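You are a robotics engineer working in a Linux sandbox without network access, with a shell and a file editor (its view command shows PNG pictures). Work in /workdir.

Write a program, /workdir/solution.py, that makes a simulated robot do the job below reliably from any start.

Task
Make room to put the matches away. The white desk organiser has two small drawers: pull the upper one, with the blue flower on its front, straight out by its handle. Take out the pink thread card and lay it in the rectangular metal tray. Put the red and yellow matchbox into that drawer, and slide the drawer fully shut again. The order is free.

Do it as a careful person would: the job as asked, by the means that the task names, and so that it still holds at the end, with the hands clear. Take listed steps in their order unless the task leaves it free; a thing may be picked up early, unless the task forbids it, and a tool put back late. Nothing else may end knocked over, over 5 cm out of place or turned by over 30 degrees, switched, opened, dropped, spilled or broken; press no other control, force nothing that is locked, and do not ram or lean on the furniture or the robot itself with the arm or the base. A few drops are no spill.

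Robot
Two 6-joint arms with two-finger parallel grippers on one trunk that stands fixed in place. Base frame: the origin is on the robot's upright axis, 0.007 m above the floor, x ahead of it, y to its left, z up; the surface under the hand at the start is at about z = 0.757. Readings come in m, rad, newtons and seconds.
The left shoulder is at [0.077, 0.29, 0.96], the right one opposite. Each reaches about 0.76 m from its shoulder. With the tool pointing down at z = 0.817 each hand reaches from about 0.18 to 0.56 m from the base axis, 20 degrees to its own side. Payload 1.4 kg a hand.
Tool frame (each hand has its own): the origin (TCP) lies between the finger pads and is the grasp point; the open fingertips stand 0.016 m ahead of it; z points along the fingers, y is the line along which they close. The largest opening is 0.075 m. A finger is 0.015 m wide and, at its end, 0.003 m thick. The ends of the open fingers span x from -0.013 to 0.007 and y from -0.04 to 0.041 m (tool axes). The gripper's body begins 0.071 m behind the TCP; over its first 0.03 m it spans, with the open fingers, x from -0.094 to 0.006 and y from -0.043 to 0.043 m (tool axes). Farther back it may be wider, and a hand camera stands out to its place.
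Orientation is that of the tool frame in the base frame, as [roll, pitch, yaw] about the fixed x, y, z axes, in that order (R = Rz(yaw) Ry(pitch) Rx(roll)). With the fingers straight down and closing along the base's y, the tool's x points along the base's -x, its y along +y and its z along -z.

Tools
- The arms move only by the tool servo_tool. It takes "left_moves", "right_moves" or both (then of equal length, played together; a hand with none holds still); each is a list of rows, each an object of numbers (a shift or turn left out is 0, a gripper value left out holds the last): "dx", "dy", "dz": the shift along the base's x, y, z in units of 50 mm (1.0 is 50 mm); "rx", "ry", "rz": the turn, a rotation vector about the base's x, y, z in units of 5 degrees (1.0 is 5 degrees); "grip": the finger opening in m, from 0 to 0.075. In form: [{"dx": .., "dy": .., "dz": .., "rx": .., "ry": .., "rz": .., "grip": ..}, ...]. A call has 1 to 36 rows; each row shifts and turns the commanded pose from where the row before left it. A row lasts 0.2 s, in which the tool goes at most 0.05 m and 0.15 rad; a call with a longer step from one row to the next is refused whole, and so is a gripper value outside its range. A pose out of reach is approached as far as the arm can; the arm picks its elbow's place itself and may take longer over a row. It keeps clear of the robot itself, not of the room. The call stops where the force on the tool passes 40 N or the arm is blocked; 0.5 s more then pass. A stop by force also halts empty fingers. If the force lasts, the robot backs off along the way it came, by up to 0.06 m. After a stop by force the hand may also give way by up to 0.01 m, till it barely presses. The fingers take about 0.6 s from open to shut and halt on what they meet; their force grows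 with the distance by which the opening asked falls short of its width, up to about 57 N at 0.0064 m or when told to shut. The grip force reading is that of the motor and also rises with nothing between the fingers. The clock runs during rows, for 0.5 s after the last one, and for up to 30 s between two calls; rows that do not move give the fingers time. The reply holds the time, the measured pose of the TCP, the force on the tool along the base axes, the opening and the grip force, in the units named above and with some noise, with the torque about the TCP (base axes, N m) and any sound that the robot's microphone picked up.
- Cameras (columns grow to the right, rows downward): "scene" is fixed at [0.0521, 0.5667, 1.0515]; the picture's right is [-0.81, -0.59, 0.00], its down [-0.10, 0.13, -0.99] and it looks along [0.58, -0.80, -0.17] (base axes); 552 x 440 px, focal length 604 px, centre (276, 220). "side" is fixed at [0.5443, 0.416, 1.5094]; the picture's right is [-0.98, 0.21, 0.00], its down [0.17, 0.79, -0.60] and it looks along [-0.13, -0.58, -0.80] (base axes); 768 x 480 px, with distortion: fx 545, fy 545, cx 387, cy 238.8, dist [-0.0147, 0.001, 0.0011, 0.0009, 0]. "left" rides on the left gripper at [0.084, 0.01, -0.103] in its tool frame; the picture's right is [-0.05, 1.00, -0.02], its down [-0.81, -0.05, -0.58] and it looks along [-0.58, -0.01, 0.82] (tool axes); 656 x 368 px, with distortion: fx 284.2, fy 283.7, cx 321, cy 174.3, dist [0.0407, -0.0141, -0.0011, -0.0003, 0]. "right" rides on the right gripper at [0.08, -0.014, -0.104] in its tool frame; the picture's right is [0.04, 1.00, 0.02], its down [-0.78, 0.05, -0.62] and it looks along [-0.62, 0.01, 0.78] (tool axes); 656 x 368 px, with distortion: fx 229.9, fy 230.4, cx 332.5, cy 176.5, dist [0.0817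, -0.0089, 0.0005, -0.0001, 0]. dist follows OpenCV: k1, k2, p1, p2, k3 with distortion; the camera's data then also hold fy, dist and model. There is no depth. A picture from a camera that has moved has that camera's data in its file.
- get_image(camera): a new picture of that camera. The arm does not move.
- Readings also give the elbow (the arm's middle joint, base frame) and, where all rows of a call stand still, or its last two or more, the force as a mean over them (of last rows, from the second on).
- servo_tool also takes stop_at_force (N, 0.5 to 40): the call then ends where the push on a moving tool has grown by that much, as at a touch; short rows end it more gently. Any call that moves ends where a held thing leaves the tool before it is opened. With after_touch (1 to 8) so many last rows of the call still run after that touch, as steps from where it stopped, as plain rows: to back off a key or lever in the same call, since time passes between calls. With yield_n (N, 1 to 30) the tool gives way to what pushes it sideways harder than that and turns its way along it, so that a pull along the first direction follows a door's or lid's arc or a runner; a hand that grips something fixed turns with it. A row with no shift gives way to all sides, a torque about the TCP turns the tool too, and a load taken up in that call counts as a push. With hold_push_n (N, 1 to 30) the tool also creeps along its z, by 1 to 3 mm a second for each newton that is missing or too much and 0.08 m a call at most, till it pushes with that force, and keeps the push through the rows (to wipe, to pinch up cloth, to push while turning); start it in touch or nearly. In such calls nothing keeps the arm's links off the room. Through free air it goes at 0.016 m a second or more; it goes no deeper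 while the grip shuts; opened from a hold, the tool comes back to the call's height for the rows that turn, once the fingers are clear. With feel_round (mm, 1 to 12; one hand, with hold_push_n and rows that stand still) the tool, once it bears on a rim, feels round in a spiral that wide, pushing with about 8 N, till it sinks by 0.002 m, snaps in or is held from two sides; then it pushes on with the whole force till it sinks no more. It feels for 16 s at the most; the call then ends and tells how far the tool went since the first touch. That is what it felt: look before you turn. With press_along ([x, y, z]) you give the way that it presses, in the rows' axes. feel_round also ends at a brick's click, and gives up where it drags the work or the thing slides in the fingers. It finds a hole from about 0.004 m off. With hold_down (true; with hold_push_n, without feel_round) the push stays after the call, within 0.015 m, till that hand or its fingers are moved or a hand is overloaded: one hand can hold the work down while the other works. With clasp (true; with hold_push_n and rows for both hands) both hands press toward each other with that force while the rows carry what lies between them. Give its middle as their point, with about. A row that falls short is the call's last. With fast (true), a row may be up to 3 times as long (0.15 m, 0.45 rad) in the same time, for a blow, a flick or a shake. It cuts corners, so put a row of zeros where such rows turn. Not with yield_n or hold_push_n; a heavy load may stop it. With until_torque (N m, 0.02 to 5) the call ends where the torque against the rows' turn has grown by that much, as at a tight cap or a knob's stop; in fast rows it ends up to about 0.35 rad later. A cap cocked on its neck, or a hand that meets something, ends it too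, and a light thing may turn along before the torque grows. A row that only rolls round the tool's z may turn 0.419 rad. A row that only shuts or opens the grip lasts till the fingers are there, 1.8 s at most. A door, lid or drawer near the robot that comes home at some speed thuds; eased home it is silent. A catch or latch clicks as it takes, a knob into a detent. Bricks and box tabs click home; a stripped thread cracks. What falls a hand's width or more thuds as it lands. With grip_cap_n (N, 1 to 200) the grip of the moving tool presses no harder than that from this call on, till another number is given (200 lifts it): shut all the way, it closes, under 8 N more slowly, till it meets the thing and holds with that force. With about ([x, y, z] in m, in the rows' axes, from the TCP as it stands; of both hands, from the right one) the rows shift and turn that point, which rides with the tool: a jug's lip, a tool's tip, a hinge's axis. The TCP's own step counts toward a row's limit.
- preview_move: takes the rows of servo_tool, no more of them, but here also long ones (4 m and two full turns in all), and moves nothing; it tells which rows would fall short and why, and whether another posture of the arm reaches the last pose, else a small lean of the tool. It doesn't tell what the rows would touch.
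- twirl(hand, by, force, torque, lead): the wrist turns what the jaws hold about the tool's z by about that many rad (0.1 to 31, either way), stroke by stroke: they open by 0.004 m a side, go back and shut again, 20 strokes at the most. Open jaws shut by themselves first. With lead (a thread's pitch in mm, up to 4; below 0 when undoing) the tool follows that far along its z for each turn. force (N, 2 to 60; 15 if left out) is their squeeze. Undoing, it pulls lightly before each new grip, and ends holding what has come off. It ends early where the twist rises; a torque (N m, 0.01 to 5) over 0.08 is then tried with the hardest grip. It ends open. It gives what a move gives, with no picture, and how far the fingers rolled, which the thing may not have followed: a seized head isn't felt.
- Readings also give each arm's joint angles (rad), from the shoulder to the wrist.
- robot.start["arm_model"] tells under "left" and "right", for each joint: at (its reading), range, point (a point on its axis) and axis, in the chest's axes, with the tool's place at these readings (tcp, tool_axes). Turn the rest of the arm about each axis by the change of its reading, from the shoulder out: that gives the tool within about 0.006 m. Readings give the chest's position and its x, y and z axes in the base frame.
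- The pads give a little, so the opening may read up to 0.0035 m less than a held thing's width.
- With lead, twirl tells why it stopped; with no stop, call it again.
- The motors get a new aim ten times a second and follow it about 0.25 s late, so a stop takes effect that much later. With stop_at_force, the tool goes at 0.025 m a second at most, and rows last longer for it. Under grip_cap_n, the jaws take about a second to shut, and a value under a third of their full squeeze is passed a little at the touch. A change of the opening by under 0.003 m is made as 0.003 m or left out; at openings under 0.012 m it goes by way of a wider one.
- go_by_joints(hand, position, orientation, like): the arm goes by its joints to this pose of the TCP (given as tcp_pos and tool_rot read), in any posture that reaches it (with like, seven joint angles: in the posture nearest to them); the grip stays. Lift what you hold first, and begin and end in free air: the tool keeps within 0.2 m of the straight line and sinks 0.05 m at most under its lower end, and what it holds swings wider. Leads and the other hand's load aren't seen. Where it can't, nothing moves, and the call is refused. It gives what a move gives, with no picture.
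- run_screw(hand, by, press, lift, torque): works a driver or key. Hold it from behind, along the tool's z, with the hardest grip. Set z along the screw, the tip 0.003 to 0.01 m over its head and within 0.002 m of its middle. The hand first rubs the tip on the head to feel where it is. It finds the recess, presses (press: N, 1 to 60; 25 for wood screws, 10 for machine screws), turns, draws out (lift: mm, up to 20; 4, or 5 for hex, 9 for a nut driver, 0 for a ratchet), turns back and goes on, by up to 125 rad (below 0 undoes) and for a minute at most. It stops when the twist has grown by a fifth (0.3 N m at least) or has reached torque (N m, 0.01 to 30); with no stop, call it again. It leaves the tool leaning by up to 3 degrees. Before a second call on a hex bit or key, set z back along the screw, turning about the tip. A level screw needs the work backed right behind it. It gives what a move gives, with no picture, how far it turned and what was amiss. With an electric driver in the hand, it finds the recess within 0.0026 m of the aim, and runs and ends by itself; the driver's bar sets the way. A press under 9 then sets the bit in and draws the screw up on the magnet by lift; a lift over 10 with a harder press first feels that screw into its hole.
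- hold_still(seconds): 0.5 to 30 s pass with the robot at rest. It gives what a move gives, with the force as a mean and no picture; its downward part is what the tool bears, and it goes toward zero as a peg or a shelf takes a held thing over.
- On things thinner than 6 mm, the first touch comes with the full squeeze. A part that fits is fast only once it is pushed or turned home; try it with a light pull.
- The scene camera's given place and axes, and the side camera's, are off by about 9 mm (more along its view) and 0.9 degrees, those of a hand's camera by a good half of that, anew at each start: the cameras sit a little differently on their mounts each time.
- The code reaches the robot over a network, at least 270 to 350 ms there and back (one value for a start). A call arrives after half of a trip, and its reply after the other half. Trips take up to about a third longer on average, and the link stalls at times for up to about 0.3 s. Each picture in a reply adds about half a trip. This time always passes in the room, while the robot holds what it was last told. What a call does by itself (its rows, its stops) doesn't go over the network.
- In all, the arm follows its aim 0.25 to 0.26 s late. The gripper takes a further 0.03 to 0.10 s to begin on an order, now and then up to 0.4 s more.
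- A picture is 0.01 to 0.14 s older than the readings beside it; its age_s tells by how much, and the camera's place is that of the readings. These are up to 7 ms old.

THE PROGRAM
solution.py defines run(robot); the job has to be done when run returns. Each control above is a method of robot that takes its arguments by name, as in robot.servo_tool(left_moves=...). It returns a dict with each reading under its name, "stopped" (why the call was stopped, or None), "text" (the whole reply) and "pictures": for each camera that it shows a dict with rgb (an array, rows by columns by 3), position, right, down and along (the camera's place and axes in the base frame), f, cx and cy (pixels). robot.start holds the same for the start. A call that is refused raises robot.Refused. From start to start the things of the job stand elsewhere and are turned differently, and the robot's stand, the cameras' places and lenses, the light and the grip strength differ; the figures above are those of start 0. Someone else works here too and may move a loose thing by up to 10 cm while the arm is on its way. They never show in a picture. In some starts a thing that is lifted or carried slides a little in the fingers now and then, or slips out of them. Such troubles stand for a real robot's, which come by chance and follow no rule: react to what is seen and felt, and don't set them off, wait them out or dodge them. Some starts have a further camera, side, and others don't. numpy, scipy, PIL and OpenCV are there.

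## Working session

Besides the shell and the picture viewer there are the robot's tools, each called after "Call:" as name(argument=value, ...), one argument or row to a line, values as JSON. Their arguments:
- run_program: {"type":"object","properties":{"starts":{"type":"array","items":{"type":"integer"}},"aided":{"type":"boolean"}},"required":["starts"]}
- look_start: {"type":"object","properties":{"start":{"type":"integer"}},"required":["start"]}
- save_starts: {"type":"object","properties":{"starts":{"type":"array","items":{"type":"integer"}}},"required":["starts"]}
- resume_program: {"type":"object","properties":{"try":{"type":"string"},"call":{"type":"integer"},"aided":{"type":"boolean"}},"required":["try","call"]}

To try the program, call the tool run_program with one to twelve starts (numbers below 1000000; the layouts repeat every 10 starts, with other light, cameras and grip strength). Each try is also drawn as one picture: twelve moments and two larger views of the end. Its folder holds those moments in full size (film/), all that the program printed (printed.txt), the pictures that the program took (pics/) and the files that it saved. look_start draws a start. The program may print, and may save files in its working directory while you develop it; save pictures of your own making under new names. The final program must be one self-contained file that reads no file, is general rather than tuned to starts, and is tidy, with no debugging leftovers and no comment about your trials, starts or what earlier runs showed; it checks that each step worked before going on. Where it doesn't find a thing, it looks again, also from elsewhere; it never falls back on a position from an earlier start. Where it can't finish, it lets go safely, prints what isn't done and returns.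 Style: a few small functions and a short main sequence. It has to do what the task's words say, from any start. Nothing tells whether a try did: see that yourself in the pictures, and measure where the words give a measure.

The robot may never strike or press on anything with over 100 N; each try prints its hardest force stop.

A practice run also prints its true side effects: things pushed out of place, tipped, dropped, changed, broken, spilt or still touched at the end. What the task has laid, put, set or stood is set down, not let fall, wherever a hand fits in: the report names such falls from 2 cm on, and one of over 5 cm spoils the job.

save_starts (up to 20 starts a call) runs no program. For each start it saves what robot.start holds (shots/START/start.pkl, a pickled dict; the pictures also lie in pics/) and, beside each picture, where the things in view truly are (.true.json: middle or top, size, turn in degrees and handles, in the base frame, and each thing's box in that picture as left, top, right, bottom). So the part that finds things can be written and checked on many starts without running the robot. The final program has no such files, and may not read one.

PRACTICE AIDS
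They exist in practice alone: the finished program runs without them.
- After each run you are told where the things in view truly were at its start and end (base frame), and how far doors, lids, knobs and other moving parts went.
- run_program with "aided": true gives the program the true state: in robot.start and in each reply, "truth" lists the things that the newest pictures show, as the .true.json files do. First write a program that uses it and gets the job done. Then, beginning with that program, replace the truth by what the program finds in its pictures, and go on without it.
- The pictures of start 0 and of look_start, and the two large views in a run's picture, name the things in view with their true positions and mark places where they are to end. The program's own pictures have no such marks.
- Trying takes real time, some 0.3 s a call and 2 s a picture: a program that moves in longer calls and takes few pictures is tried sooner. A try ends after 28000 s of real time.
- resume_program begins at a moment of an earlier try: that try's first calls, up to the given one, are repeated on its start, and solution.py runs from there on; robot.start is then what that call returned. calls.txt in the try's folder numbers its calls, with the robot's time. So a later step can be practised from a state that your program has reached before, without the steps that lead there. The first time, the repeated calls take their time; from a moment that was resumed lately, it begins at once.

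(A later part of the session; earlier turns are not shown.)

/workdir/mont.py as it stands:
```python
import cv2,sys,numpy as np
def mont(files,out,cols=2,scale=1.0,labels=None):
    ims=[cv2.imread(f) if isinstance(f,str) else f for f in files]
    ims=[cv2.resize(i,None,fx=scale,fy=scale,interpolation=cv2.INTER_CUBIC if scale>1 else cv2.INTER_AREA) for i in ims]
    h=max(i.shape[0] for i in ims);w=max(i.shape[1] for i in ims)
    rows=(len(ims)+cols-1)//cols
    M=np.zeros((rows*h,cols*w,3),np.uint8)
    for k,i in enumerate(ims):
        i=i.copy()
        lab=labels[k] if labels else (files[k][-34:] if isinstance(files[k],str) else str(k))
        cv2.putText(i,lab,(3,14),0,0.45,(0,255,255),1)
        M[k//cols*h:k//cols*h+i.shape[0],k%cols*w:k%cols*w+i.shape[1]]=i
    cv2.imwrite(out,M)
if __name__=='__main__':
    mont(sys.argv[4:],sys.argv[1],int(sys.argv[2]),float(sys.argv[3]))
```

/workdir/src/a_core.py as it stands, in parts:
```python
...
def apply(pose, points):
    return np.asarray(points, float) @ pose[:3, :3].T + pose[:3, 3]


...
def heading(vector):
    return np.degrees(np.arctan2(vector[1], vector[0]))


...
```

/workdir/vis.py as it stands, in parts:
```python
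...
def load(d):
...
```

Call:
run_program(
  starts=[100,101,102,103,104,105,106,107,108,109],
)

```text
start 100: the program ran to its end; ended at 288 s after 147 calls; force stops 0; side effects: none; picture: runs/027_start100/film.png
truly, at the start (base frame, m): upper organiser drawer middle [0.665, 0.098, 0.829], slid to 0.0 (shut 0.0, open 0.085); pink thread card middle [0.657, 0.092, 0.828], turned -84.0 degrees; candle tray top [0.416, -0.21, 0.775], turned 1.0 degrees; matchbox middle [0.499, 0.013, 0.781], turned -62.0 degrees; foil mould middle [0.414, 0.243, 0.774], turned -75.0 degrees; foil mould middle [0.359, 0.288, 0.774], turned 34.0 degrees; foil mould middle [0.453, 0.311, 0.774], turned -111.0 degrees; cooling tray middle [0.416, -0.21, 0.779], turned 1.0 degrees; foil mould middle [0.507, 0.28, 0.774], turned 157.0 degrees; tabbed wick middle [0.56, 0.258, 0.772], turned 148.0 degrees; foil mould middle [0.515, 0.334, 0.774], turned 13.0 degrees; tabbed wick middle [0.573, 0.255, 0.774], turned -14.0 degrees; foil mould middle [0.445, 0.396, 0.774], turned -75.0 degrees; tabbed wick middle [0.568, 0.266, 0.772], turned 35.0 degrees; foil mould middle [0.488, 0.377, 0.774], turned 49.0 degrees; tabbed wick middle [0.565, 0.296, 0.781], turned -10.0 degrees
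truly, at the end (base frame, m): upper organiser drawer middle [0.665, 0.096, 0.829], slid to 0.0 (shut 0.0, open 0.085); pink thread card middle [0.42, -0.218, 0.781], turned -146.0 degrees; candle tray top [0.416, -0.21, 0.775], turned 1.0 degrees; matchbox middle [0.658, 0.098, 0.832], turned -7.0 degrees; sponge middle [0.285, -0.427, 0.787]; plastic wax scraper middle [0.361, -0.516, 0.778], turned 74.0 degrees; foil mould middle [0.359, 0.288, 0.774], turned 34.0 degrees; steel spoon middle [0.311, 0.483, 0.776], turned -95.0 degrees; wax-filled foil mould middle [0.389, 0.43, 0.774], turned 87.0 degrees; foil mould middle [0.428, 0.444, 0.774], turned 122.0 degrees; foil mould middle [0.445, 0.396, 0.774], turned -75.0 degrees; foil mould middle [0.414, 0.243, 0.774], turned -75.0 degrees; foil mould middle [0.453, 0.311, 0.774], turned -111.0 degrees; hot plate knob middle [0.306, 0.612, 0.799], turned to 0.0 degrees (shut 0.0, open 240.0); wax pellet tub middle [0.488, -0.509, 0.808], turned -96.0 degrees; crushed foil mould middle [0.388, -0.624, 0.777], turned -71.0 degrees
truly, parts that move: upper organiser drawer slides from 0 (shut) to 85 (open) mm: 0 at the start, 0 to 83.9 on the way, 0 at the end; lower organiser drawer slides from 0 (shut) to 85 (open) mm: 0 at the start, 0 to 0 on the way, 0 at the end; hot plate knob turns from 0 (shut) to 240 (open) degrees: 0 at the start, 0 to 0 on the way, 0 at the end
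done

start 101: the program ran to its end; ended at 273 s after 147 calls; force stops 0; side effects: none; picture: runs/027_start101/film.png
truly, at the start (base frame, m): upper organiser drawer middle [0.626, 0.163, 0.829], slid to 0.0 (shut 0.0, open 0.085); pink thread card middle [0.619, 0.156, 0.828], turned -78.0 degrees; candle tray top [0.463, -0.059, 0.775], turned 1.0 degrees; matchbox middle [0.453, 0.159, 0.781], turned -131.0 degrees; upper organiser drawer top [0.632, 0.163, 0.821], turned -90.0 degrees; foil mould middle [0.387, 0.298, 0.774], turned -64.0 degrees; foil mould middle [0.269, 0.313, 0.774], turned 95.0 degrees; foil mould middle [0.362, 0.359, 0.774], turned -124.0 degrees; foil mould middle [0.438, 0.337, 0.774], turned 137.0 degrees; cooling tray middle [0.463, -0.059, 0.779], turned 1.0 degrees; tabbed wick middle [0.51, 0.302, 0.772], turned 153.0 degrees; tabbed wick middle [0.524, 0.3, 0.774], turned -9.0 degrees; foil mould middle [0.459, 0.374, 0.774], turned 18.0 degrees; tabbed wick middle [0.518, 0.311, 0.772], turned 40.0 degrees; flower snow globe middle [0.617, 0.159, 0.921], turned -90.0 degrees; tabbed wick middle [0.512, 0.341, 0.781], turned -5.0 degrees
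truly, at the end (base frame, m): upper organiser drawer middle [0.625, 0.158, 0.829], slid to 0.0 (shut 0.0, open 0.085); pink thread card middle [0.455, -0.064, 0.781], turned -131.0 degrees; candle tray top [0.463, -0.059, 0.775], turned 1.0 degrees; matchbox middle [0.613, 0.158, 0.832], turned -93.0 degrees; sponge middle [0.296, -0.403, 0.787]; foil mould middle [0.269, 0.313, 0.774], turned 95.0 degrees; steel spoon middle [0.243, 0.505, 0.776], turned -91.0 degrees; plastic wax scraper middle [0.379, -0.486, 0.778], turned 79.0 degrees; foil mould middle [0.387, 0.298, 0.774], turned -64.0 degrees; foil mould middle [0.438, 0.337, 0.774], turned 137.0 degrees; foil mould middle [0.459, 0.374, 0.774], turned 18.0 degrees; crushed foil mould middle [0.415, -0.591, 0.777], turned -66.0 degrees; hot plate knob middle [0.227, 0.633, 0.799], turned to 0.0 degrees (shut 0.0, open 240.0); wax pellet tub middle [0.505, -0.468, 0.809], turned -91.0 degrees; wax pan middle [0.299, 0.718, 0.865], turned 103.0 degrees; hot plate middle [0.311, 0.662, 0.8], turned -89.0 degrees
truly, parts that move: upper organiser drawer slides from 0 (shut) to 85 (open) mm: 0 at the start, 0 to 83.8 on the way, 0 at the end; lower organiser drawer slides from 0 (shut) to 85 (open) mm: 0 at the start, 0 to 0 on the way, 0 at the end; hot plate knob turns from 0 (shut) to 240 (open) degrees: 0 at the start, 0 to 0 on the way, 0 at the end
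done

start 102: the program ran to its end; ended at 249 s after 126 calls; force stops 0; side effects: none; picture: runs/027_start102/film.png
truly, at the start (base frame, m): upper organiser drawer middle [0.626, 0.283, 0.819], slid to 0.0 (shut 0.0, open 0.085); pink thread card middle [0.62, 0.275, 0.818], turned -72.0 degrees; candle tray top [0.342, -0.023, 0.765], turned 135.0 degrees; matchbox middle [0.424, 0.167, 0.771], turned 161.0 degrees; foil mould middle [0.276, 0.354, 0.764], turned 52.0 degrees; foil mould middle [0.327, 0.443, 0.764], turned -162.0 degrees; foil mould middle [0.378, 0.366, 0.764], turned -70.0 degrees; cooling tray middle [0.342, -0.023, 0.769], turned 135.0 degrees; foil mould middle [0.422, 0.431, 0.764], turned 146.0 degrees; foil mould middle [0.345, 0.529, 0.764], turned -63.0 degrees; foil mould middle [0.426, 0.482, 0.764], turned 25.0 degrees; foil mould middle [0.39, 0.519, 0.764], turned 61.0 degrees; wax-filled foil mould middle [0.282, 0.55, 0.764], turned 99.0 degrees; tabbed wick middle [0.485, 0.417, 0.762], turned 160.0 degrees; tabbed wick middle [0.491, 0.426, 0.762], turned 47.0 degrees; tabbed wick middle [0.482, 0.455, 0.771], turned 2.0 degrees
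truly, at the end (base frame, m): upper organiser drawer middle [0.627, 0.278, 0.819], slid to 0.0 (shut 0.0, open 0.085); pink thread card middle [0.357, -0.045, 0.771], turned -142.0 degrees; candle tray top [0.343, -0.024, 0.765], turned 135.0 degrees; matchbox middle [0.619, 0.279, 0.822], turned -177.0 degrees; foil mould middle [0.276, 0.354, 0.764], turned 52.0 degrees; foil mould middle [0.327, 0.443, 0.764], turned -162.0 degrees; foil mould middle [0.378, 0.366, 0.764], turned -70.0 degrees; sponge middle [0.357, -0.309, 0.777]; foil mould middle [0.422, 0.431, 0.764], turned 146.0 degrees; foil mould middle [0.426, 0.482, 0.764], turned 25.0 degrees; plastic wax scraper middle [0.449, -0.381, 0.768], turned 86.0 degrees; tabbed wick middle [0.485, 0.417, 0.762], turned 160.0 degrees; tabbed wick middle [0.482, 0.455, 0.771], turned 2.0 degrees; tabbed wick middle [0.491, 0.426, 0.762], turned 47.0 degrees; tabbed wick middle [0.485, 0.472, 0.762], turned 101.0 degrees; tabbed wick middle [0.499, 0.417, 0.764], turned -3.0 degrees
truly, parts that move: upper organiser drawer slides from 0 (shut) to 85 (open) mm: 0 at the start, 0 to 84.6 on the way, 0 at the end; lower organiser drawer slides from 0 (shut) to 85 (open) mm: 0 at the start, 0 to 0 on the way, 0 at the end
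done

start 103: the program ran to its end; ended at 255 s after 140 calls; force stops 0; side effects: none; picture: runs/027_start103/film.png
truly, at the start (base frame, m): upper organiser drawer middle [0.65, 0.144, 0.814], slid to 0.0 (shut 0.0, open 0.085); pink thread card middle [0.643, 0.136, 0.813], turned -74.0 degrees; candle tray top [0.486, -0.186, 0.76], turned 168.0 degrees; matchbox middle [0.295, -0.037, 0.766], turned -29.0 degrees; foil mould middle [0.358, 0.276, 0.759], turned 45.0 degrees; foil mould middle [0.461, 0.247, 0.759], turned -106.0 degrees; foil mould middle [0.425, 0.325, 0.759], turned -94.0 degrees; foil mould middle [0.477, 0.313, 0.759], turned 113.0 degrees; tabbed wick middle [0.535, 0.291, 0.757], turned 155.0 degrees; flower snow globe middle [0.641, 0.139, 0.906], turned -86.0 degrees; tabbed wick middle [0.548, 0.289, 0.759], turned -7.0 degrees; tabbed wick middle [0.541, 0.299, 0.757], turned 42.0 degrees; foil mould middle [0.481, 0.36, 0.759], turned 20.0 degrees; cooling tray middle [0.486, -0.186, 0.764], turned 168.0 degrees; tabbed wick middle [0.535, 0.329, 0.766], turned -3.0 degrees; tabbed wick middle [0.539, 0.345, 0.756], turned 96.0 degrees
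truly, at the end (base frame, m): upper organiser drawer middle [0.648, 0.142, 0.814], slid to 0.0 (shut 0.0, open 0.085); pink thread card middle [0.496, -0.205, 0.766], turned -142.0 degrees; candle tray top [0.485, -0.187, 0.76], turned 169.0 degrees; matchbox middle [0.64, 0.144, 0.817], turned 3.0 degrees; sponge middle [0.345, -0.422, 0.772]; steel spoon middle [0.26, 0.484, 0.761], turned -89.0 degrees; foil mould middle [0.404, 0.414, 0.759], turned -68.0 degrees; foil mould middle [0.425, 0.325, 0.759], turned -94.0 degrees; foil mould middle [0.449, 0.4, 0.759], turned 56.0 degrees; plastic wax scraper middle [0.431, -0.502, 0.763], turned 81.0 degrees; hot plate knob middle [0.24, 0.611, 0.784], turned to 0.0 degrees (shut 0.0, open 240.0); foil mould middle [0.481, 0.36, 0.759], turned 20.0 degrees; foil mould middle [0.477, 0.313, 0.759], turned 113.0 degrees; foil mould middle [0.461, 0.247, 0.759], turned -106.0 degrees; foil mould middle [0.494, 0.45, 0.76], turned 11.0 degrees; wax pan middle [0.309, 0.699, 0.85], turned 105.0 degrees
truly, parts that move: upper organiser drawer slides from 0 (shut) to 85 (open) mm: 0 at the start, 0 to 82.3 on the way, 0 at the end; lower organiser drawer slides from 0 (shut) to 85 (open) mm: 0 at the start, 0 to 0 on the way, 0 at the end; hot plate knob turns from 0 (shut) to 240 (open) degrees: 0 at the start, 0 to 0 on the way, 0 at the end
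done

start 104: the program ran to its end; ended at 286 s after 147 calls; force stops 0; side effects: none; picture: runs/027_start104/film.png
truly, at the start (base frame, m): upper organiser drawer middle [0.632, 0.221, 0.83], slid to 0.0 (shut 0.0, open 0.085); pink thread card middle [0.625, 0.214, 0.829], turned -74.0 degrees; candle tray top [0.439, -0.071, 0.776], turned -135.0 degrees; matchbox middle [0.445, 0.17, 0.782], turned -166.0 degrees; upper organiser drawer top [0.638, 0.222, 0.822], turned -86.0 degrees; cooling tray middle [0.439, -0.071, 0.78], turned -135.0 degrees; foil mould middle [0.313, 0.365, 0.775], turned 70.0 degrees; foil mould middle [0.408, 0.329, 0.775], turned -80.0 degrees; foil mould middle [0.383, 0.408, 0.775], turned -110.0 degrees; foil mould middle [0.428, 0.392, 0.775], turned 142.0 degrees; foil mould middle [0.366, 0.479, 0.775], turned -65.0 degrees; foil mould middle [0.446, 0.43, 0.775], turned 23.0 degrees; wax-filled foil mould middle [0.305, 0.503, 0.775], turned 97.0 degrees; tabbed wick middle [0.503, 0.363, 0.773], turned 159.0 degrees; foil mould middle [0.411, 0.468, 0.775], turned 60.0 degrees; tabbed wick middle [0.516, 0.363, 0.775], turned -4.0 degrees
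truly, at the end (base frame, m): upper organiser drawer middle [0.634, 0.219, 0.83], slid to 0.0 (shut 0.0, open 0.085); pink thread card middle [0.444, -0.083, 0.782], turned -134.0 degrees; candle tray top [0.44, -0.072, 0.776], turned -135.0 degrees; matchbox middle [0.662, 0.229, 0.833], turned -177.0 degrees; upper organiser drawer top [0.639, 0.22, 0.822], turned -87.0 degrees; foil mould middle [0.313, 0.365, 0.775], turned 70.0 degrees; wax-filled foil mould middle [0.305, 0.503, 0.775], turned 97.0 degrees; foil mould middle [0.383, 0.408, 0.775], turned -110.0 degrees; sponge middle [0.353, -0.359, 0.788]; foil mould middle [0.366, 0.479, 0.775], turned -65.0 degrees; foil mould middle [0.408, 0.329, 0.775], turned -80.0 degrees; foil mould middle [0.34, 0.524, 0.775], turned 133.0 degrees; foil mould middle [0.428, 0.392, 0.775], turned 142.0 degrees; steel spoon middle [0.218, 0.542, 0.777], turned -85.0 degrees; foil mould middle [0.411, 0.468, 0.775], turned 60.0 degrees; foil mould middle [0.397, 0.507, 0.775], turned -83.0 degrees
truly, parts that move: upper organiser drawer slides from 0 (shut) to 85 (open) mm: 0 at the start, 0 to 84 on the way, 0 at the end; lower organiser drawer slides from 0 (shut) to 85 (open) mm: 0 at the start, 0 to 0 on the way, 0 at the end
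done

start 105: the program ran to its end; ended at 259 s after 135 calls; force stops 0; side effects: none; picture: runs/027_start105/film.png
truly, at the start (base frame, m): upper organiser drawer middle [0.644, 0.192, 0.829], slid to 0.0 (shut 0.0, open 0.085); pink thread card middle [0.636, 0.185, 0.829], turned -82.0 degrees; candle tray top [0.302, -0.053, 0.775], turned -173.0 degrees; matchbox middle [0.313, 0.181, 0.781], turned -176.0 degrees; cooling tray middle [0.302, -0.053, 0.779], turned -173.0 degrees; foil mould middle [0.297, 0.321, 0.774], turned 5.0 degrees; foil mould middle [0.379, 0.336, 0.774], turned -53.0 degrees; foil mould middle [0.406, 0.383, 0.774], turned -69.0 degrees; foil mould middle [0.467, 0.371, 0.774], turned 111.0 degrees; foil mould middle [0.4, 0.465, 0.774], turned -80.0 degrees; foil mould middle [0.481, 0.415, 0.774], turned 17.0 degrees; foil mould middle [0.45, 0.457, 0.774], turned 53.0 degrees; wax-filled foil mould middle [0.348, 0.503, 0.774], turned 91.0 degrees; tabbed wick middle [0.53, 0.343, 0.772], turned 152.0 degrees; tabbed wick middle [0.543, 0.34, 0.774], turned -10.0 degrees; tabbed wick middle [0.538, 0.351, 0.772], turned 39.0 degrees
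truly, at the end (base frame, m): upper organiser drawer middle [0.646, 0.19, 0.829], slid to 0.0 (shut 0.0, open 0.085); pink thread card middle [0.327, -0.052, 0.781], turned -141.0 degrees; candle tray top [0.302, -0.053, 0.775], turned -173.0 degrees; matchbox middle [0.638, 0.19, 0.833], turned 175.0 degrees; upper organiser drawer top [0.651, 0.19, 0.821], turned -94.0 degrees; sponge middle [0.303, -0.359, 0.787]; foil mould middle [0.297, 0.321, 0.774], turned 5.0 degrees; plastic wax scraper middle [0.384, -0.443, 0.778], turned 78.0 degrees; foil mould middle [0.379, 0.336, 0.774], turned -53.0 degrees; wax-filled foil mould middle [0.348, 0.503, 0.774], turned 91.0 degrees; foil mould middle [0.406, 0.383, 0.774], turned -69.0 degrees; foil mould middle [0.4, 0.465, 0.774], turned -80.0 degrees; steel spoon middle [0.266, 0.551, 0.776], turned -92.0 degrees; foil mould middle [0.386, 0.519, 0.774], turned 126.0 degrees; crushed foil mould middle [0.418, -0.549, 0.778], turned -67.0 degrees; foil mould middle [0.45, 0.457, 0.774], turned 53.0 degrees
truly, parts that move: upper organiser drawer slides from 0 (shut) to 85 (open) mm: 0 at the start, 0 to 82.2 on the way, 0 at the end; lower organiser drawer slides from 0 (shut) to 85 (open) mm: 0 at the start, 0 to 0 on the way, 0 at the end
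done

start 106: the program ran to its end; ended at 257 s after 140 calls; force stops 0; side effects: none; picture: runs/027_start106/film.png
truly, at the start (base frame, m): upper organiser drawer middle [0.623, 0.213, 0.827], slid to 0.0 (shut 0.0, open 0.085); pink thread card middle [0.616, 0.206, 0.826], turned -73.0 degrees; candle tray top [0.428, -0.037, 0.772], turned -21.0 degrees; matchbox middle [0.318, 0.17, 0.778], turned 79.0 degrees; upper organiser drawer top [0.629, 0.214, 0.818], turned -85.0 degrees; foil mould middle [0.396, 0.309, 0.771], turned -60.0 degrees; foil mould middle [0.277, 0.359, 0.771], turned 57.0 degrees; foil mould middle [0.349, 0.38, 0.771], turned -166.0 degrees; cooling tray middle [0.428, -0.037, 0.776], turned -21.0 degrees; foil mould middle [0.415, 0.386, 0.771], turned 142.0 degrees; tabbed wick middle [0.491, 0.358, 0.77], turned 159.0 degrees; tabbed wick middle [0.504, 0.357, 0.771], turned -4.0 degrees; foil mould middle [0.347, 0.453, 0.771], turned -64.0 degrees; foil mould middle [0.433, 0.424, 0.771], turned 23.0 degrees; tabbed wick middle [0.497, 0.367, 0.77], turned 45.0 degrees; flower snow globe middle [0.614, 0.208, 0.918], turned -85.0 degrees
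truly, at the end (base frame, m): upper organiser drawer middle [0.626, 0.212, 0.827], slid to 0.0 (shut 0.0, open 0.085); pink thread card middle [0.43, -0.042, 0.778], turned -133.0 degrees; candle tray top [0.428, -0.037, 0.772], turned -21.0 degrees; matchbox middle [0.618, 0.212, 0.83], turned 94.0 degrees; upper organiser drawer top [0.632, 0.213, 0.818], turned -85.0 degrees; foil mould middle [0.277, 0.359, 0.771], turned 57.0 degrees; sponge middle [0.342, -0.365, 0.785]; foil mould middle [0.349, 0.38, 0.771], turned -166.0 degrees; steel spoon middle [0.205, 0.535, 0.773], turned -85.0 degrees; foil mould middle [0.396, 0.309, 0.771], turned -60.0 degrees; foil mould middle [0.415, 0.386, 0.771], turned 142.0 degrees; foil mould middle [0.399, 0.462, 0.771], turned 60.0 degrees; foil mould middle [0.384, 0.501, 0.771], turned -83.0 degrees; plastic wax scraper middle [0.432, -0.439, 0.775], turned 84.0 degrees; foil mould middle [0.433, 0.424, 0.771], turned 23.0 degrees; foil mould middle [0.373, 0.541, 0.771], turned -131.0 degrees
truly, parts that move: upper organiser drawer slides from 0 (shut) to 85 (open) mm: 0 at the start, 0 to 84.4 on the way, 0 at the end; lower organiser drawer slides from 0 (shut) to 85 (open) mm: 0 at the start, 0 to 0 on the way, 0 at the end
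done

start 107: the program ran to its end; ended at 255 s after 134 calls; force stops 0; side effects: none; picture: runs/027_start107/film.png
truly, at the start (base frame, m): upper organiser drawer middle [0.661, 0.173, 0.822], slid to 0.0 (shut 0.0, open 0.085); pink thread card middle [0.654, 0.165, 0.821], turned -77.0 degrees; candle tray top [0.356, -0.064, 0.768], turned -96.0 degrees; matchbox middle [0.38, 0.19, 0.774], turned -19.0 degrees; cooling tray middle [0.356, -0.064, 0.772], turned -96.0 degrees; foil mould middle [0.313, 0.325, 0.767], turned 26.0 degrees; foil mould middle [0.392, 0.329, 0.767], turned -101.0 degrees; foil mould middle [0.466, 0.305, 0.767], turned -149.0 degrees; foil mould middle [0.413, 0.395, 0.767], turned -66.0 degrees; foil mould middle [0.464, 0.347, 0.767], turned 138.0 degrees; wax-filled foil mould middle [0.348, 0.465, 0.767], turned 93.0 degrees; foil mould middle [0.484, 0.385, 0.767], turned 20.0 degrees; foil mould middle [0.452, 0.425, 0.767], turned 56.0 degrees; tabbed wick middle [0.537, 0.314, 0.765], turned 155.0 degrees; tabbed wick middle [0.551, 0.313, 0.766], turned -8.0 degrees; tabbed wick middle [0.544, 0.323, 0.765], turned 41.0 degrees
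truly, at the end (base frame, m): upper organiser drawer middle [0.66, 0.17, 0.822], slid to 0.0 (shut 0.0, open 0.085); pink thread card middle [0.356, -0.071, 0.774], turned -142.0 degrees; candle tray top [0.356, -0.065, 0.768], turned -96.0 degrees; matchbox middle [0.655, 0.169, 0.825], turned -1.0 degrees; sponge middle [0.344, -0.397, 0.78]; foil mould middle [0.313, 0.325, 0.767], turned 26.0 degrees; wax-filled foil mould middle [0.348, 0.465, 0.767], turned 93.0 degrees; foil mould middle [0.392, 0.329, 0.767], turned -101.0 degrees; plastic wax scraper middle [0.43, -0.478, 0.771], turned 81.0 degrees; foil mould middle [0.413, 0.395, 0.767], turned -66.0 degrees; foil mould middle [0.385, 0.484, 0.767], turned 129.0 degrees; foil mould middle [0.44, 0.464, 0.767], turned -86.0 degrees; foil mould middle [0.452, 0.425, 0.767], turned 56.0 degrees; foil mould middle [0.399, 0.531, 0.767], turned 146.0 degrees; foil mould middle [0.464, 0.347, 0.767], turned 138.0 degrees; foil mould middle [0.432, 0.505, 0.767], turned -134.0 degrees
truly, parts that move: upper organiser drawer slides from 0 (shut) to 85 (open) mm: 0 at the start, 0 to 85 on the way, 0 at the end; lower organiser drawer slides from 0 (shut) to 85 (open) mm: 0 at the start, 0 to 0 on the way, 0 at the end
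done

start 108: the program ran to its end; ended at 252 s after 126 calls; force stops 0; side effects: none; picture: runs/027_start108/film.png
truly, at the start (base frame, m): upper organiser drawer middle [0.6, 0.236, 0.827], slid to 0.0 (shut 0.0, open 0.085); pink thread card middle [0.594, 0.228, 0.827], turned -74.0 degrees; candle tray top [0.323, -0.059, 0.773], turned -150.0 degrees; matchbox middle [0.363, 0.219, 0.779], turned -65.0 degrees; cooling tray middle [0.323, -0.059, 0.777], turned -150.0 degrees; foil mould middle [0.357, 0.332, 0.772], turned -85.0 degrees; foil mould middle [0.253, 0.382, 0.772], turned 24.0 degrees; foil mould middle [0.329, 0.384, 0.772], turned -136.0 degrees; foil mould middle [0.398, 0.385, 0.772], turned 169.0 degrees; foil mould middle [0.31, 0.455, 0.772], turned -60.0 degrees; tabbed wick middle [0.468, 0.385, 0.77], turned 159.0 degrees; foil mould middle [0.41, 0.451, 0.772], turned 24.0 degrees; flower snow globe middle [0.591, 0.231, 0.919], turned -86.0 degrees; tabbed wick middle [0.482, 0.384, 0.772], turned -3.0 degrees; super glue tube middle [0.576, 0.402, 0.923], turned 3.0 degrees; foil mould middle [0.375, 0.489, 0.772], turned 60.0 degrees
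truly, at the end (base frame, m): upper organiser drawer middle [0.599, 0.232, 0.827], slid to 0.0 (shut 0.0, open 0.085); pink thread card middle [0.327, -0.069, 0.779], turned -143.0 degrees; candle tray top [0.325, -0.061, 0.773], turned -150.0 degrees; matchbox middle [0.591, 0.23, 0.831], turned 3.0 degrees; foil mould middle [0.329, 0.384, 0.772], turned -136.0 degrees; foil mould middle [0.31, 0.455, 0.772], turned -60.0 degrees; sponge middle [0.328, -0.339, 0.785]; foil mould middle [0.357, 0.332, 0.772], turned -85.0 degrees; wax-filled foil mould middle [0.268, 0.522, 0.772], turned 98.0 degrees; foil mould middle [0.398, 0.385, 0.772], turned 169.0 degrees; foil mould middle [0.375, 0.489, 0.772], turned 60.0 degrees; foil mould middle [0.303, 0.543, 0.772], turned 133.0 degrees; plastic wax scraper middle [0.419, -0.413, 0.776], turned 85.0 degrees; foil mould middle [0.41, 0.451, 0.772], turned 24.0 degrees; foil mould middle [0.36, 0.527, 0.772], turned -82.0 degrees; foil mould middle [0.349, 0.567, 0.772], turned -130.0 degrees
truly, parts that move: upper organiser drawer slides from 0 (shut) to 85 (open) mm: 0 at the start, 0 to 83.5 on the way, 0 at the end; lower organiser drawer slides from 0 (shut) to 85 (open) mm: 0 at the start, 0 to 0 on the way, 0 at the end
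done

start 109: the program ran to its end; ended at 278 s after 146 calls; force stops 0; side effects: none; picture: runs/027_start109/film.png
truly, at the start (base frame, m): upper organiser drawer middle [0.67, 0.213, 0.82], slid to 0.0 (shut 0.0, open 0.085); pink thread card middle [0.663, 0.205, 0.819], turned -77.0 degrees; candle tray top [0.484, 0.058, 0.765], turned -128.0 degrees; matchbox middle [0.32, 0.188, 0.771], turned 106.0 degrees; foil mould middle [0.343, 0.364, 0.765], turned 102.0 degrees; foil mould middle [0.407, 0.36, 0.765], turned -84.0 degrees; foil mould middle [0.465, 0.319, 0.765], turned -114.0 degrees; cooling tray middle [0.484, 0.058, 0.769], turned -128.0 degrees; foil mould middle [0.399, 0.45, 0.765], turned -26.0 degrees; foil mould middle [0.471, 0.392, 0.765], turned 138.0 degrees; wax-filled foil mould middle [0.355, 0.51, 0.764], turned 93.0 degrees; foil mould middle [0.492, 0.429, 0.765], turned 19.0 degrees; foil mould middle [0.459, 0.469, 0.765], turned 56.0 degrees; tabbed wick middle [0.544, 0.358, 0.763], turned 155.0 degrees; tabbed wick middle [0.558, 0.357, 0.764], turned -8.0 degrees; tabbed wick middle [0.551, 0.367, 0.763], turned 41.0 degrees
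truly, at the end (base frame, m): upper organiser drawer middle [0.669, 0.208, 0.82], slid to 0.0 (shut 0.0, open 0.085); pink thread card middle [0.484, 0.055, 0.771], turned -120.0 degrees; candle tray top [0.484, 0.058, 0.765], turned -128.0 degrees; matchbox middle [0.658, 0.207, 0.823], turned 180.0 degrees; foil mould middle [0.343, 0.364, 0.765], turned 102.0 degrees; sponge middle [0.348, -0.353, 0.778]; foil mould middle [0.407, 0.36, 0.765], turned -84.0 degrees; wax-filled foil mould middle [0.355, 0.51, 0.764], turned 93.0 degrees; foil mould middle [0.399, 0.45, 0.765], turned -26.0 degrees; steel spoon middle [0.271, 0.555, 0.766], turned -89.0 degrees; plastic wax scraper middle [0.433, -0.433, 0.768], turned 80.0 degrees; foil mould middle [0.392, 0.529, 0.765], turned 129.0 degrees; foil mould middle [0.471, 0.392, 0.765], turned 138.0 degrees; foil mould middle [0.465, 0.319, 0.765], turned -114.0 degrees; foil mould middle [0.459, 0.469, 0.765], turned 56.0 degrees; foil mould middle [0.447, 0.509, 0.765], turned -87.0 degrees
truly, parts that move: upper organiser drawer slides from 0 (shut) to 85 (open) mm: 0 at the start, 0 to 82.6 on the way, 0 at the end; lower organiser drawer slides from 0 (shut) to 85 (open) mm: 0 at the start, 0 to 0 on the way, 0 at the end
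done
```

View /workdir/runs/027_start104/film.png

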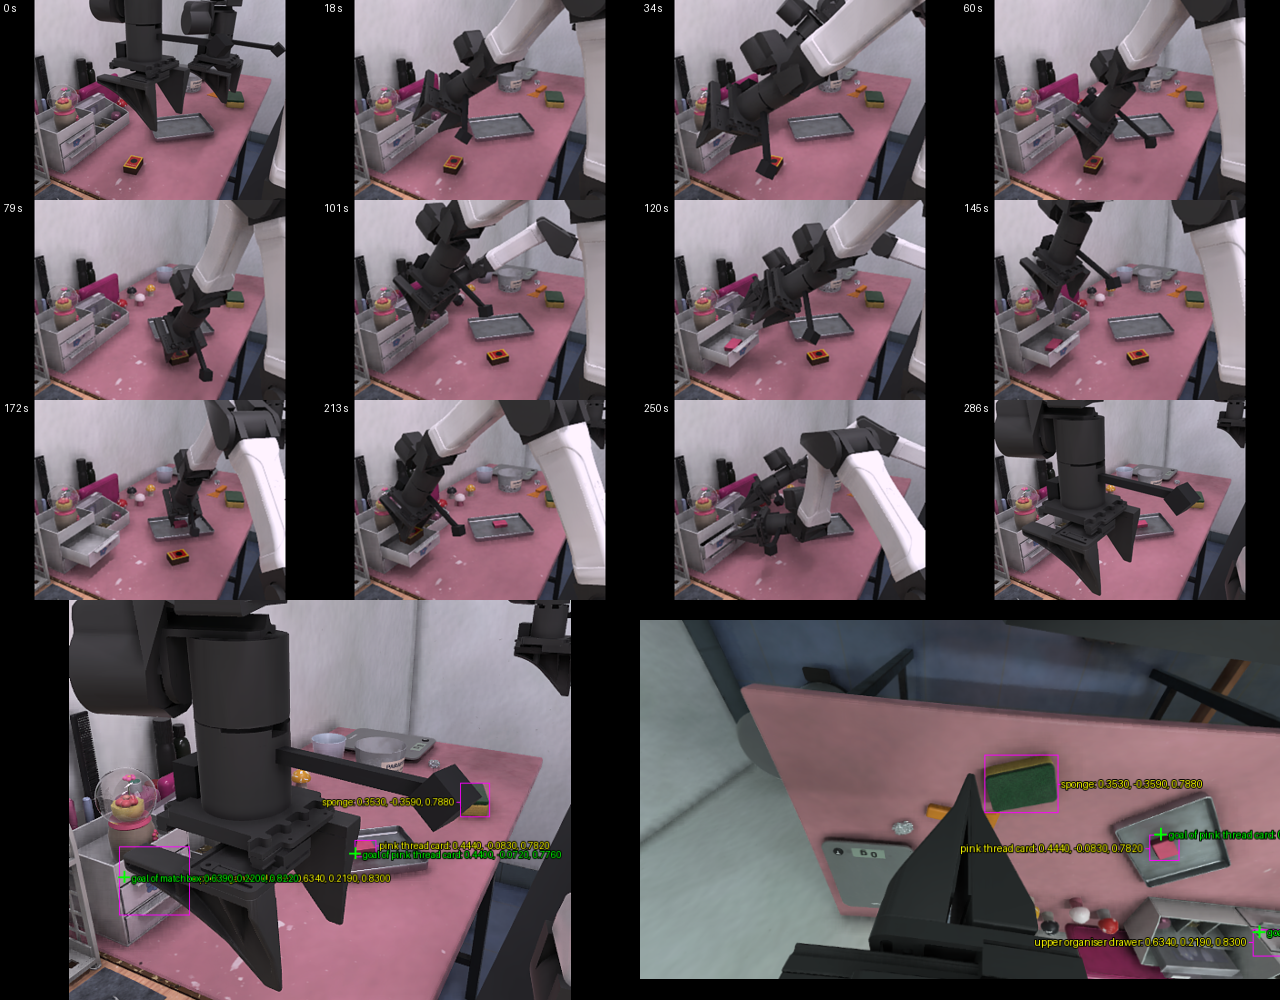

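```bash
cd /workdir; ls runs/027_start104 runs/027_start104/pics | head -60; echo; cat t11.py; echo ----; cat t18.py; echo ---; cat off.py
```

```text
runs/027_start104:
calls.txt
film
film.png
pics
printed.txt
solution.py

runs/027_start104/pics:
000_left.json
000_left.png
000_right.json
000_right.png
000_scene.json
000_scene.png
000_side.json
000_side.png
004_left.json
004_left.png
005_left.json
005_left.png
008_left.json
008_left.png
010_left.json
010_left.png
012_left.json
012_left.png
015_left.json
015_left.png
018_right.json
018_right.png
021_right.json
021_right.png
023_right.json
023_right.png
025_right.json
025_right.png
030_left.json
030_left.png
033_left.json
033_left.png
035_left.json
035_left.png
038_left.json
038_left.png
041_left.json
041_left.png
045_left.json
045_left.png
064_left.json
064_left.png
066_left.json
066_left.png
089_left.json
089_left.png
093_left.json
093_left.png
097_left.json
097_left.png
100_left.json

from off import *
ds=sys.argv[1:] or OLD+sorted(glob.glob('runs/009*')+glob.glob('runs/010*'))
for d in ds:
    arm,V=(oldviews if d in OLD else views)(d); o=d[5:]
    for i,v in enumerate(V):
        if d not in OLD and 'look_at' not in v.tag and 'pick' not in v.tag: continue
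        for name,th in (('matchbox',MATCHBOX),('pink thread card',CARD)):
            b=spot(v,th)
            if b:
                p,y=true(v.tr,name) if name in v.tr else (np.zeros(3),0); e=(b.foot-p)[:2]*1000
                o+=f'|{i}{name[0]}{"D" if b.foot[2] else ""}{"H" if "pick" in v.tag else ""} q{v.least*1000:.1f}{"" if b.size[2]==min(b.size) else " SIDE"} {e[0]:.0f},{e[1]:.0f},{(b.yaw-y)%180-90:.0f}'
    print(o)
----
from off import *
import off
from multiprocessing import Pool
def trk(view):
    bright = view.thin_lines()[1] / 0.05 * view.unhidden()
    blurred = cv2.GaussianBlur(np.minimum(bright, 3), (0, 0), 1.5)
    shifts = np.arange(-0.021, 0.022, 0.003)
    guess = max((upright((x, y, 0), yaw) for x, y, yaw in product(shifts, shifts, np.arange(-7.5, 8, 1.5))),
                key=lambda pose: sample(blurred, view.project(pose, RIMS[:, 0])).sum())
    share, pose, _ = fit_edges(view, guess, [(RIMS, bright)], (4, 3, 2, 2), (20, 20, 1000, 300, 300, 5))
    return share,pose
def one(d):
    arm,V=views(d); o=d[5:]
    for v in V:
        if 'inspect' in v.tag or ('look_at' in v.tag and abs(v.tool[0,3]+0.085)<0.015 and v.tool[2,3]>0.17):
            s,p=trk(v); o+=' %s%.2f'%('I' if 'inspect' in v.tag else 'D',s)
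    return o
if __name__=='__main__':
    with Pool(4) as p:
        for o in p.map(one,sorted(glob.glob('runs/01[389]_*'))): print(o)
---
"offline helpers: rebuild Views from logs"
import pickle,glob,sys,types,time
import numpy as np, cv2
from mont import mont
np.set_printoptions(precision=4,suppress=True,linewidth=200)
for f in sorted(glob.glob('src/[a-y]*.py')): exec(open(f).read())
def views(d,side='left'):
    L=pickle.load(open(d+'/log.pkl','rb')); rb=types.SimpleNamespace(start=L[0][1]); arm=Arm(rb,side,Desk()); out=[]; tr={}; n=0
    for tag,r in L:
        for t in r.get('truth',[]):
            if 'centre' in t: tr.setdefault(t['name'],t)
    for k,(tag,r) in enumerate(L):
        if 'left_tcp_pos' in r: arm.reading=r
        if 'calib'+side in r: arm.offsets,arm.mount_error=r['calib'+side]
        elif 'calib' in r and side=='left': arm.offsets,arm.mount_error=r['calib']
        if 'origin'+side in r: arm.anchor=r['origin'+side]
        for t in r.get('truth',[]):
            if 'centre' in t: tr[t['name']]=t
        if side in r.get('pictures',{}):
            v=View(arm,r['pictures'][side]); v.k=k; v.tag=tag; v.tr=dict(tr); v.raw=r['pictures'][side]['rgb']; v.org=r.get('org' if side=='left' else 'rorg'); v.origin=arm.origin; v.reading=arm.reading; out.append(v)
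    return arm,out
def orgT(tr):
    d=tr['upper organiser drawer']; a=np.array(d['axis']); yaw=np.degrees(np.arcsin(-a[1]))
    return upright(np.array(d['handles'][0])-a*(0.006+d['now'])-[0,0,0.082],yaw)
def true(tr,name):
    O=orgT(tr); t=tr[name]; return apply(inv(O),t['centre']), t['yaw']-heading(O[:,0])
def mm(a,b): 
    e=between(a,b); return np.r_[e[:3]*1000,np.degrees(e[3:])].round(1)
def bgr(v): return np.ascontiguousarray(v.raw[...,::-1])
def up(v): return np.ascontiguousarray(bgr(v)[::-1,::-1])
def outl(v,*masks):
    im=bgr(v).copy()
    for m,c in zip(masks,[(0,255,0),(255,255,0),(255,0,0)]): cv2.drawContours(im,cv2.findContours(np.uint8(m),cv2.RETR_LIST,cv2.CHAIN_APPROX_NONE)[0],-1,c,1)
    return np.ascontiguousarray(im[::-1,::-1])
def draw(v,items,s=1,im=None,flip=False):
    im=cv2.resize(bgr(v),None,fx=s,fy=s,interpolation=cv2.INTER_CUBIC) if im is None else im
    for k,(pose,P) in enumerate(items):
        for u in v.project(pose,P):
            if np.all(abs(u)<3000): cv2.circle(im,tuple(((u+.5)*s).astype(int).tolist()),1,[(0,255,0),(255,255,0),(0,0,255),(255,0,0)][k%4],-1)
    return im
def crop(v,items,s=3,pad=15,dots=True):
    im=draw(v,items if dots else [],s); u=np.vstack([v.project(p,P) for p,P in items])
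    a=np.clip(u.min(0)-pad,0,None); b=u.max(0)+pad
    return im[int(a[1]*s):int(b[1]*s),int(a[0]*s):int(b[0]*s)][::-1,::-1]
def oldviews(d):
    "views of the runs made before the origin moved to the organiser"
    arm,V=views(d)
    if '004_' in d:
        idx=(5,8,9,10); tips=find_fingertips(V[1:6]); O=spot_organiser(V[idx[0]])[1]; S=[]
        for i in idx:
            V[i].place_camera(); f=spot_organiser(V[i],O)
            if f:
                m=f[2]; ok=abs(edge_errors(V[i],f[1],m))<1; S.append((V[i],[a[ok] for a in m])); O=calibrate(arm,S,tips,O)
        arm.anchor=arm.origin@O
    else: arm.anchor=V[-1].org
    for v in V: v.place_camera()
    return arm,V
OLD=[f'runs/004_start{s}' for s in (11,12,13,15,19,20)]+['runs/006_start11','runs/008_start12','runs/008_start19']
```

```bash
cd /workdir && cat > t24.py <<'E'
from off import *
lay_=pickle.load(open('lay.pkl','rb'))
for st in sorted(lay_)[:10]:
    O,tr=lay_[st]; o='%d O %s %.1f'%(st,O[:3,3].round(3),heading(O[:,0]))
    for n in ('matchbox','cooling tray'):
        if n in tr: o+=' | %s %s %.0f'%(n,(apply(inv(O),tr[n]['centre'])*1000).round()[:2],(tr[n]['yaw']-heading(O[:,0]))%180)
    o+=' | robot in O: %s'%(inv(O)[:2,3]*1000).round()
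    print(o)
E
python3 t24.py; grep -h "^CAL" runs/019_*/say.txt | cut -c1-140
```

```text
0 O [0.615 0.103 0.757] -6.3 | matchbox [-105. -103.] 124 | cooling tray [-163. -333.] 7 | robot in O: [-600. -170.]
1 O [0.576 0.163 0.756] 0.0 | matchbox [-123.   -4.] 49 | cooling tray [-113. -222.] 1 | robot in O: [-576. -163.]
2 O [0.576 0.278 0.771] 5.7 | matchbox [-162.  -95.] 155 | cooling tray [-263. -276.] 129 | robot in O: [-601. -219.]
3 O [0.6   0.14  0.769] 4.0 | matchbox [-317. -156.] 147 | cooling tray [-137. -318.] 164 | robot in O: [-608.  -98.]
4 O [0.582 0.217 0.764] 4.0 | matchbox [-140.  -38.] 10 | cooling tray [-163. -278.] 41 | robot in O: [-596. -176.]
5 O [0.594 0.195 0.772] -3.4 | matchbox [-280.  -30.] 7 | cooling tray [-277. -265.] 10 | robot in O: [-581. -230.]
6 O [0.573 0.209 0.766] 5.7 | matchbox [-258.  -13.] 73 | cooling tray [-169. -230.] 153 | robot in O: [-591. -150.]
7 O [0.61  0.172 0.772] 1.1 | matchbox [-230.   22.] 160 | cooling tray [-259. -231.] 83 | robot in O: [-613. -160.]
8 O [0.55  0.232 0.772] 4.0 | matchbox [-187.   -0.] 111 | cooling tray [-247. -274.] 26 | robot in O: [-565. -193.]
9 O [0.62  0.212 0.77 ] 1.1 | matchbox [-300.  -18.] 105 | cooling tray [-139. -151.] 51 | robot in O: [-624. -200.]
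CAL O [0.5828 0.1664 0.7667] -0.4 dq [-0.  -0.2  0.  -1.7  1.3  0. ] mount [  6.6  -3.5 -17.6   0.6   0.1  -0.2] [0.32, 0.44, 0.46, 0.34]
CAL O [0.5828 0.1641 0.7673] 0.3 dq [-0.   0.1  0.  -1.3  0.5  0.7] mount [-0.2 -4.3 -9.4  0.9 -0.2  0.1] [0.37, 0.47, 0.56]
CAL O [0.5577 0.2663 0.758 ] 4.5 dq [-0.  -0.5  0.8  3.2 -3.2  1.2] mount [-5.9 -2.9 -5.8  0.4  0.3  0.7] [0.31, 0.39, 0.47, 0.48]
CAL O [0.588 0.283 0.763] 5.4 dq [ 0.   0.1 -0.  -2.5  0.7  0.5] mount [  1.9   4.  -10.7   1.7  -0.6   0.1] [0.37, 0.4, 0.42]
CAL O [0.5882 0.1519 0.7781] 4.4 dq [-0.  -0.8  0.8  3.1  1.9 -4.5] mount [ 2.4  5.2 -3.1 -0.1  0.5  0.3] [0.33, 0.49, 0.37, 0.36]
CAL O [0.5991 0.1471 0.7818] 4.2 dq [ 0.   0.2  0.1 -0.1 -0.1 -3.1] mount [ 0.7  6.3 -6.7  2.2 -0.   0.2] [0.43, 0.37, 0.46]
CAL O [0.5698 0.2219 0.7712] 3.8 dq [-0.  -0.4  0.3  2.4  0.8 -3. ] mount [  1.6  -3.2 -13.2  -0.    0.5   0.6] [0.35, 0.41, 0.46, 0.42]
CAL O [0.6118 0.2041 0.7738] 3.0 dq [ 0.  -0.1  0.  -4.2  4.5 -0.2] mount [  0.6   8.8 -14.7   2.8   0.7   0.2] [0.52, 0.8, 0.71]
CAL O [0.5965 0.1937 0.7541] -4.0 dq [ 0.  -0.3  0.3 -1.1 -0.4 -0.2] mount [ 3.5 -4.6 -8.9  0.4 -0.2 -0. ] [0.33, 0.43, 0.48, 0.36]
CAL O [0.6099 0.2011 0.7609] -2.8 dq [-0.   0.1 -0.  -4.2 -0.1  0.2] mount [ 1.9  5.2 -3.7  2.6 -1.2  0.7] [0.47, 0.48, 0.48]
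CAL O [0.577  0.195  0.7703] 3.8 dq [ 0.  -0.3  0.5 -2.  -3.4 -1.1] mount [ 4.7  6.3 -3.8  0.8  0.2  0. ] [0.36, 0.45, 0.42, 0.37]
CAL O [0.5914 0.2086 0.7776] 6.6 dq [ 0.   0.4  0.  -4.6  1.5 -2.2] mount [-1.5  5.7 -3.6  2.5 -0.5 -0.3] [0.62, 0.46, 0.43]
CAL O [0.6183 0.1682 0.773 ] 0.4 dq [-0.  -0.2  0.3 -2.  -0.5  0.3] mount [ 0.1  5.2  4.3  0.4  0.4 -0.2] [0.4, 0.45, 0.53, 0.4]
CAL O [0.6035 0.1677 0.7766] 1.9 dq [-0.   0.4  0.1  2.2  0.7 -2.5] mount [ 3.4  0.9  1.7  0.7 -1.2 -0.2] [0.8, 0.5, 0.83]
CAL O [0.554  0.2332 0.7681] 4.0 dq [ 0.  -0.5  0.6 -1.6  0.6  1.9] mount [ 1.1  3.4 -4.5  0.7 -0.3  0.1] [0.36, 0.43, 0.44, 0.37]
CAL O [0.5576 0.2428 0.7741] 4.5 dq [-0.   0.2  0.  -2.6 -1.2  0.3] mount [ 3.   6.2 -0.8  1.3 -1.5 -0.5] [0.34, 0.46, 0.53]
CAL O [0.6143 0.207  0.7747] 0.3 dq [ 0.  -0.3  0.2  1.  -1.2  1.5] mount [3.  2.6 0.6 0.  0.1 0.2] [0.33, 0.39, 0.47, 0.35]
CAL O [0.6221 0.2275 0.7795] 3.1 dq [ 0.   0.1 -0.  -2.8 -3.  -1.7] mount [ 1.7  2.7 -7.9  2.8 -0.7 -0.2] [0.43, 0.44, 0.48]
CAL O [0.6063 0.1114 0.7724] -6.0 dq [-0.  -0.4  0.5  2.1  1.  -3.8] mount [-2.9 -0.6  1.7 -0.2  0.3  0.6] [0.39, 0.52, 0.38, 0.42]
CAL O [0.618  0.1027 0.7793] -5.3 dq [-0.   0.   0.  -0.8  1.5 -1.8] mount [ 2.8  5.5 -2.9  2.5 -1.2  0.1] [0.58, 0.74, 0.52]
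CAL O [0.5827 0.1663 0.76  ] -0.3 dq [ 0.  -0.4  0.1 -1.4  1.3  0. ] mount [  2.9   4.1 -14.4   0.1  -0.2   0.6] [0.39, 0.45, 0.52, 0.41]
CAL O [0.5872 0.1693 0.7644] -0.3 dq [-0.   0.2  0.  -2.6  0.1  0.9] mount [ 8.   6.6 -7.6  2.  -0.4  0.2] [0.47, 0.41, 0.41]
CAL O [0.5884 0.1503 0.7718] 4.3 dq [ 0.  -0.5  0.6  3.   1.6 -4.6] mount [  4.8  -1.4 -14.3  -0.1   0.1  -0.2] [0.33, 0.48, 0.38, 0.29]
CAL O [0.5976 0.1474 0.7754] 4.3 dq [-0.   0.2  0.1  0.  -0.2 -3.1] mount [ 0.7 10.8 -5.8  1.9 -0.1 -0.3] [0.42, 0.34, 0.52]
```

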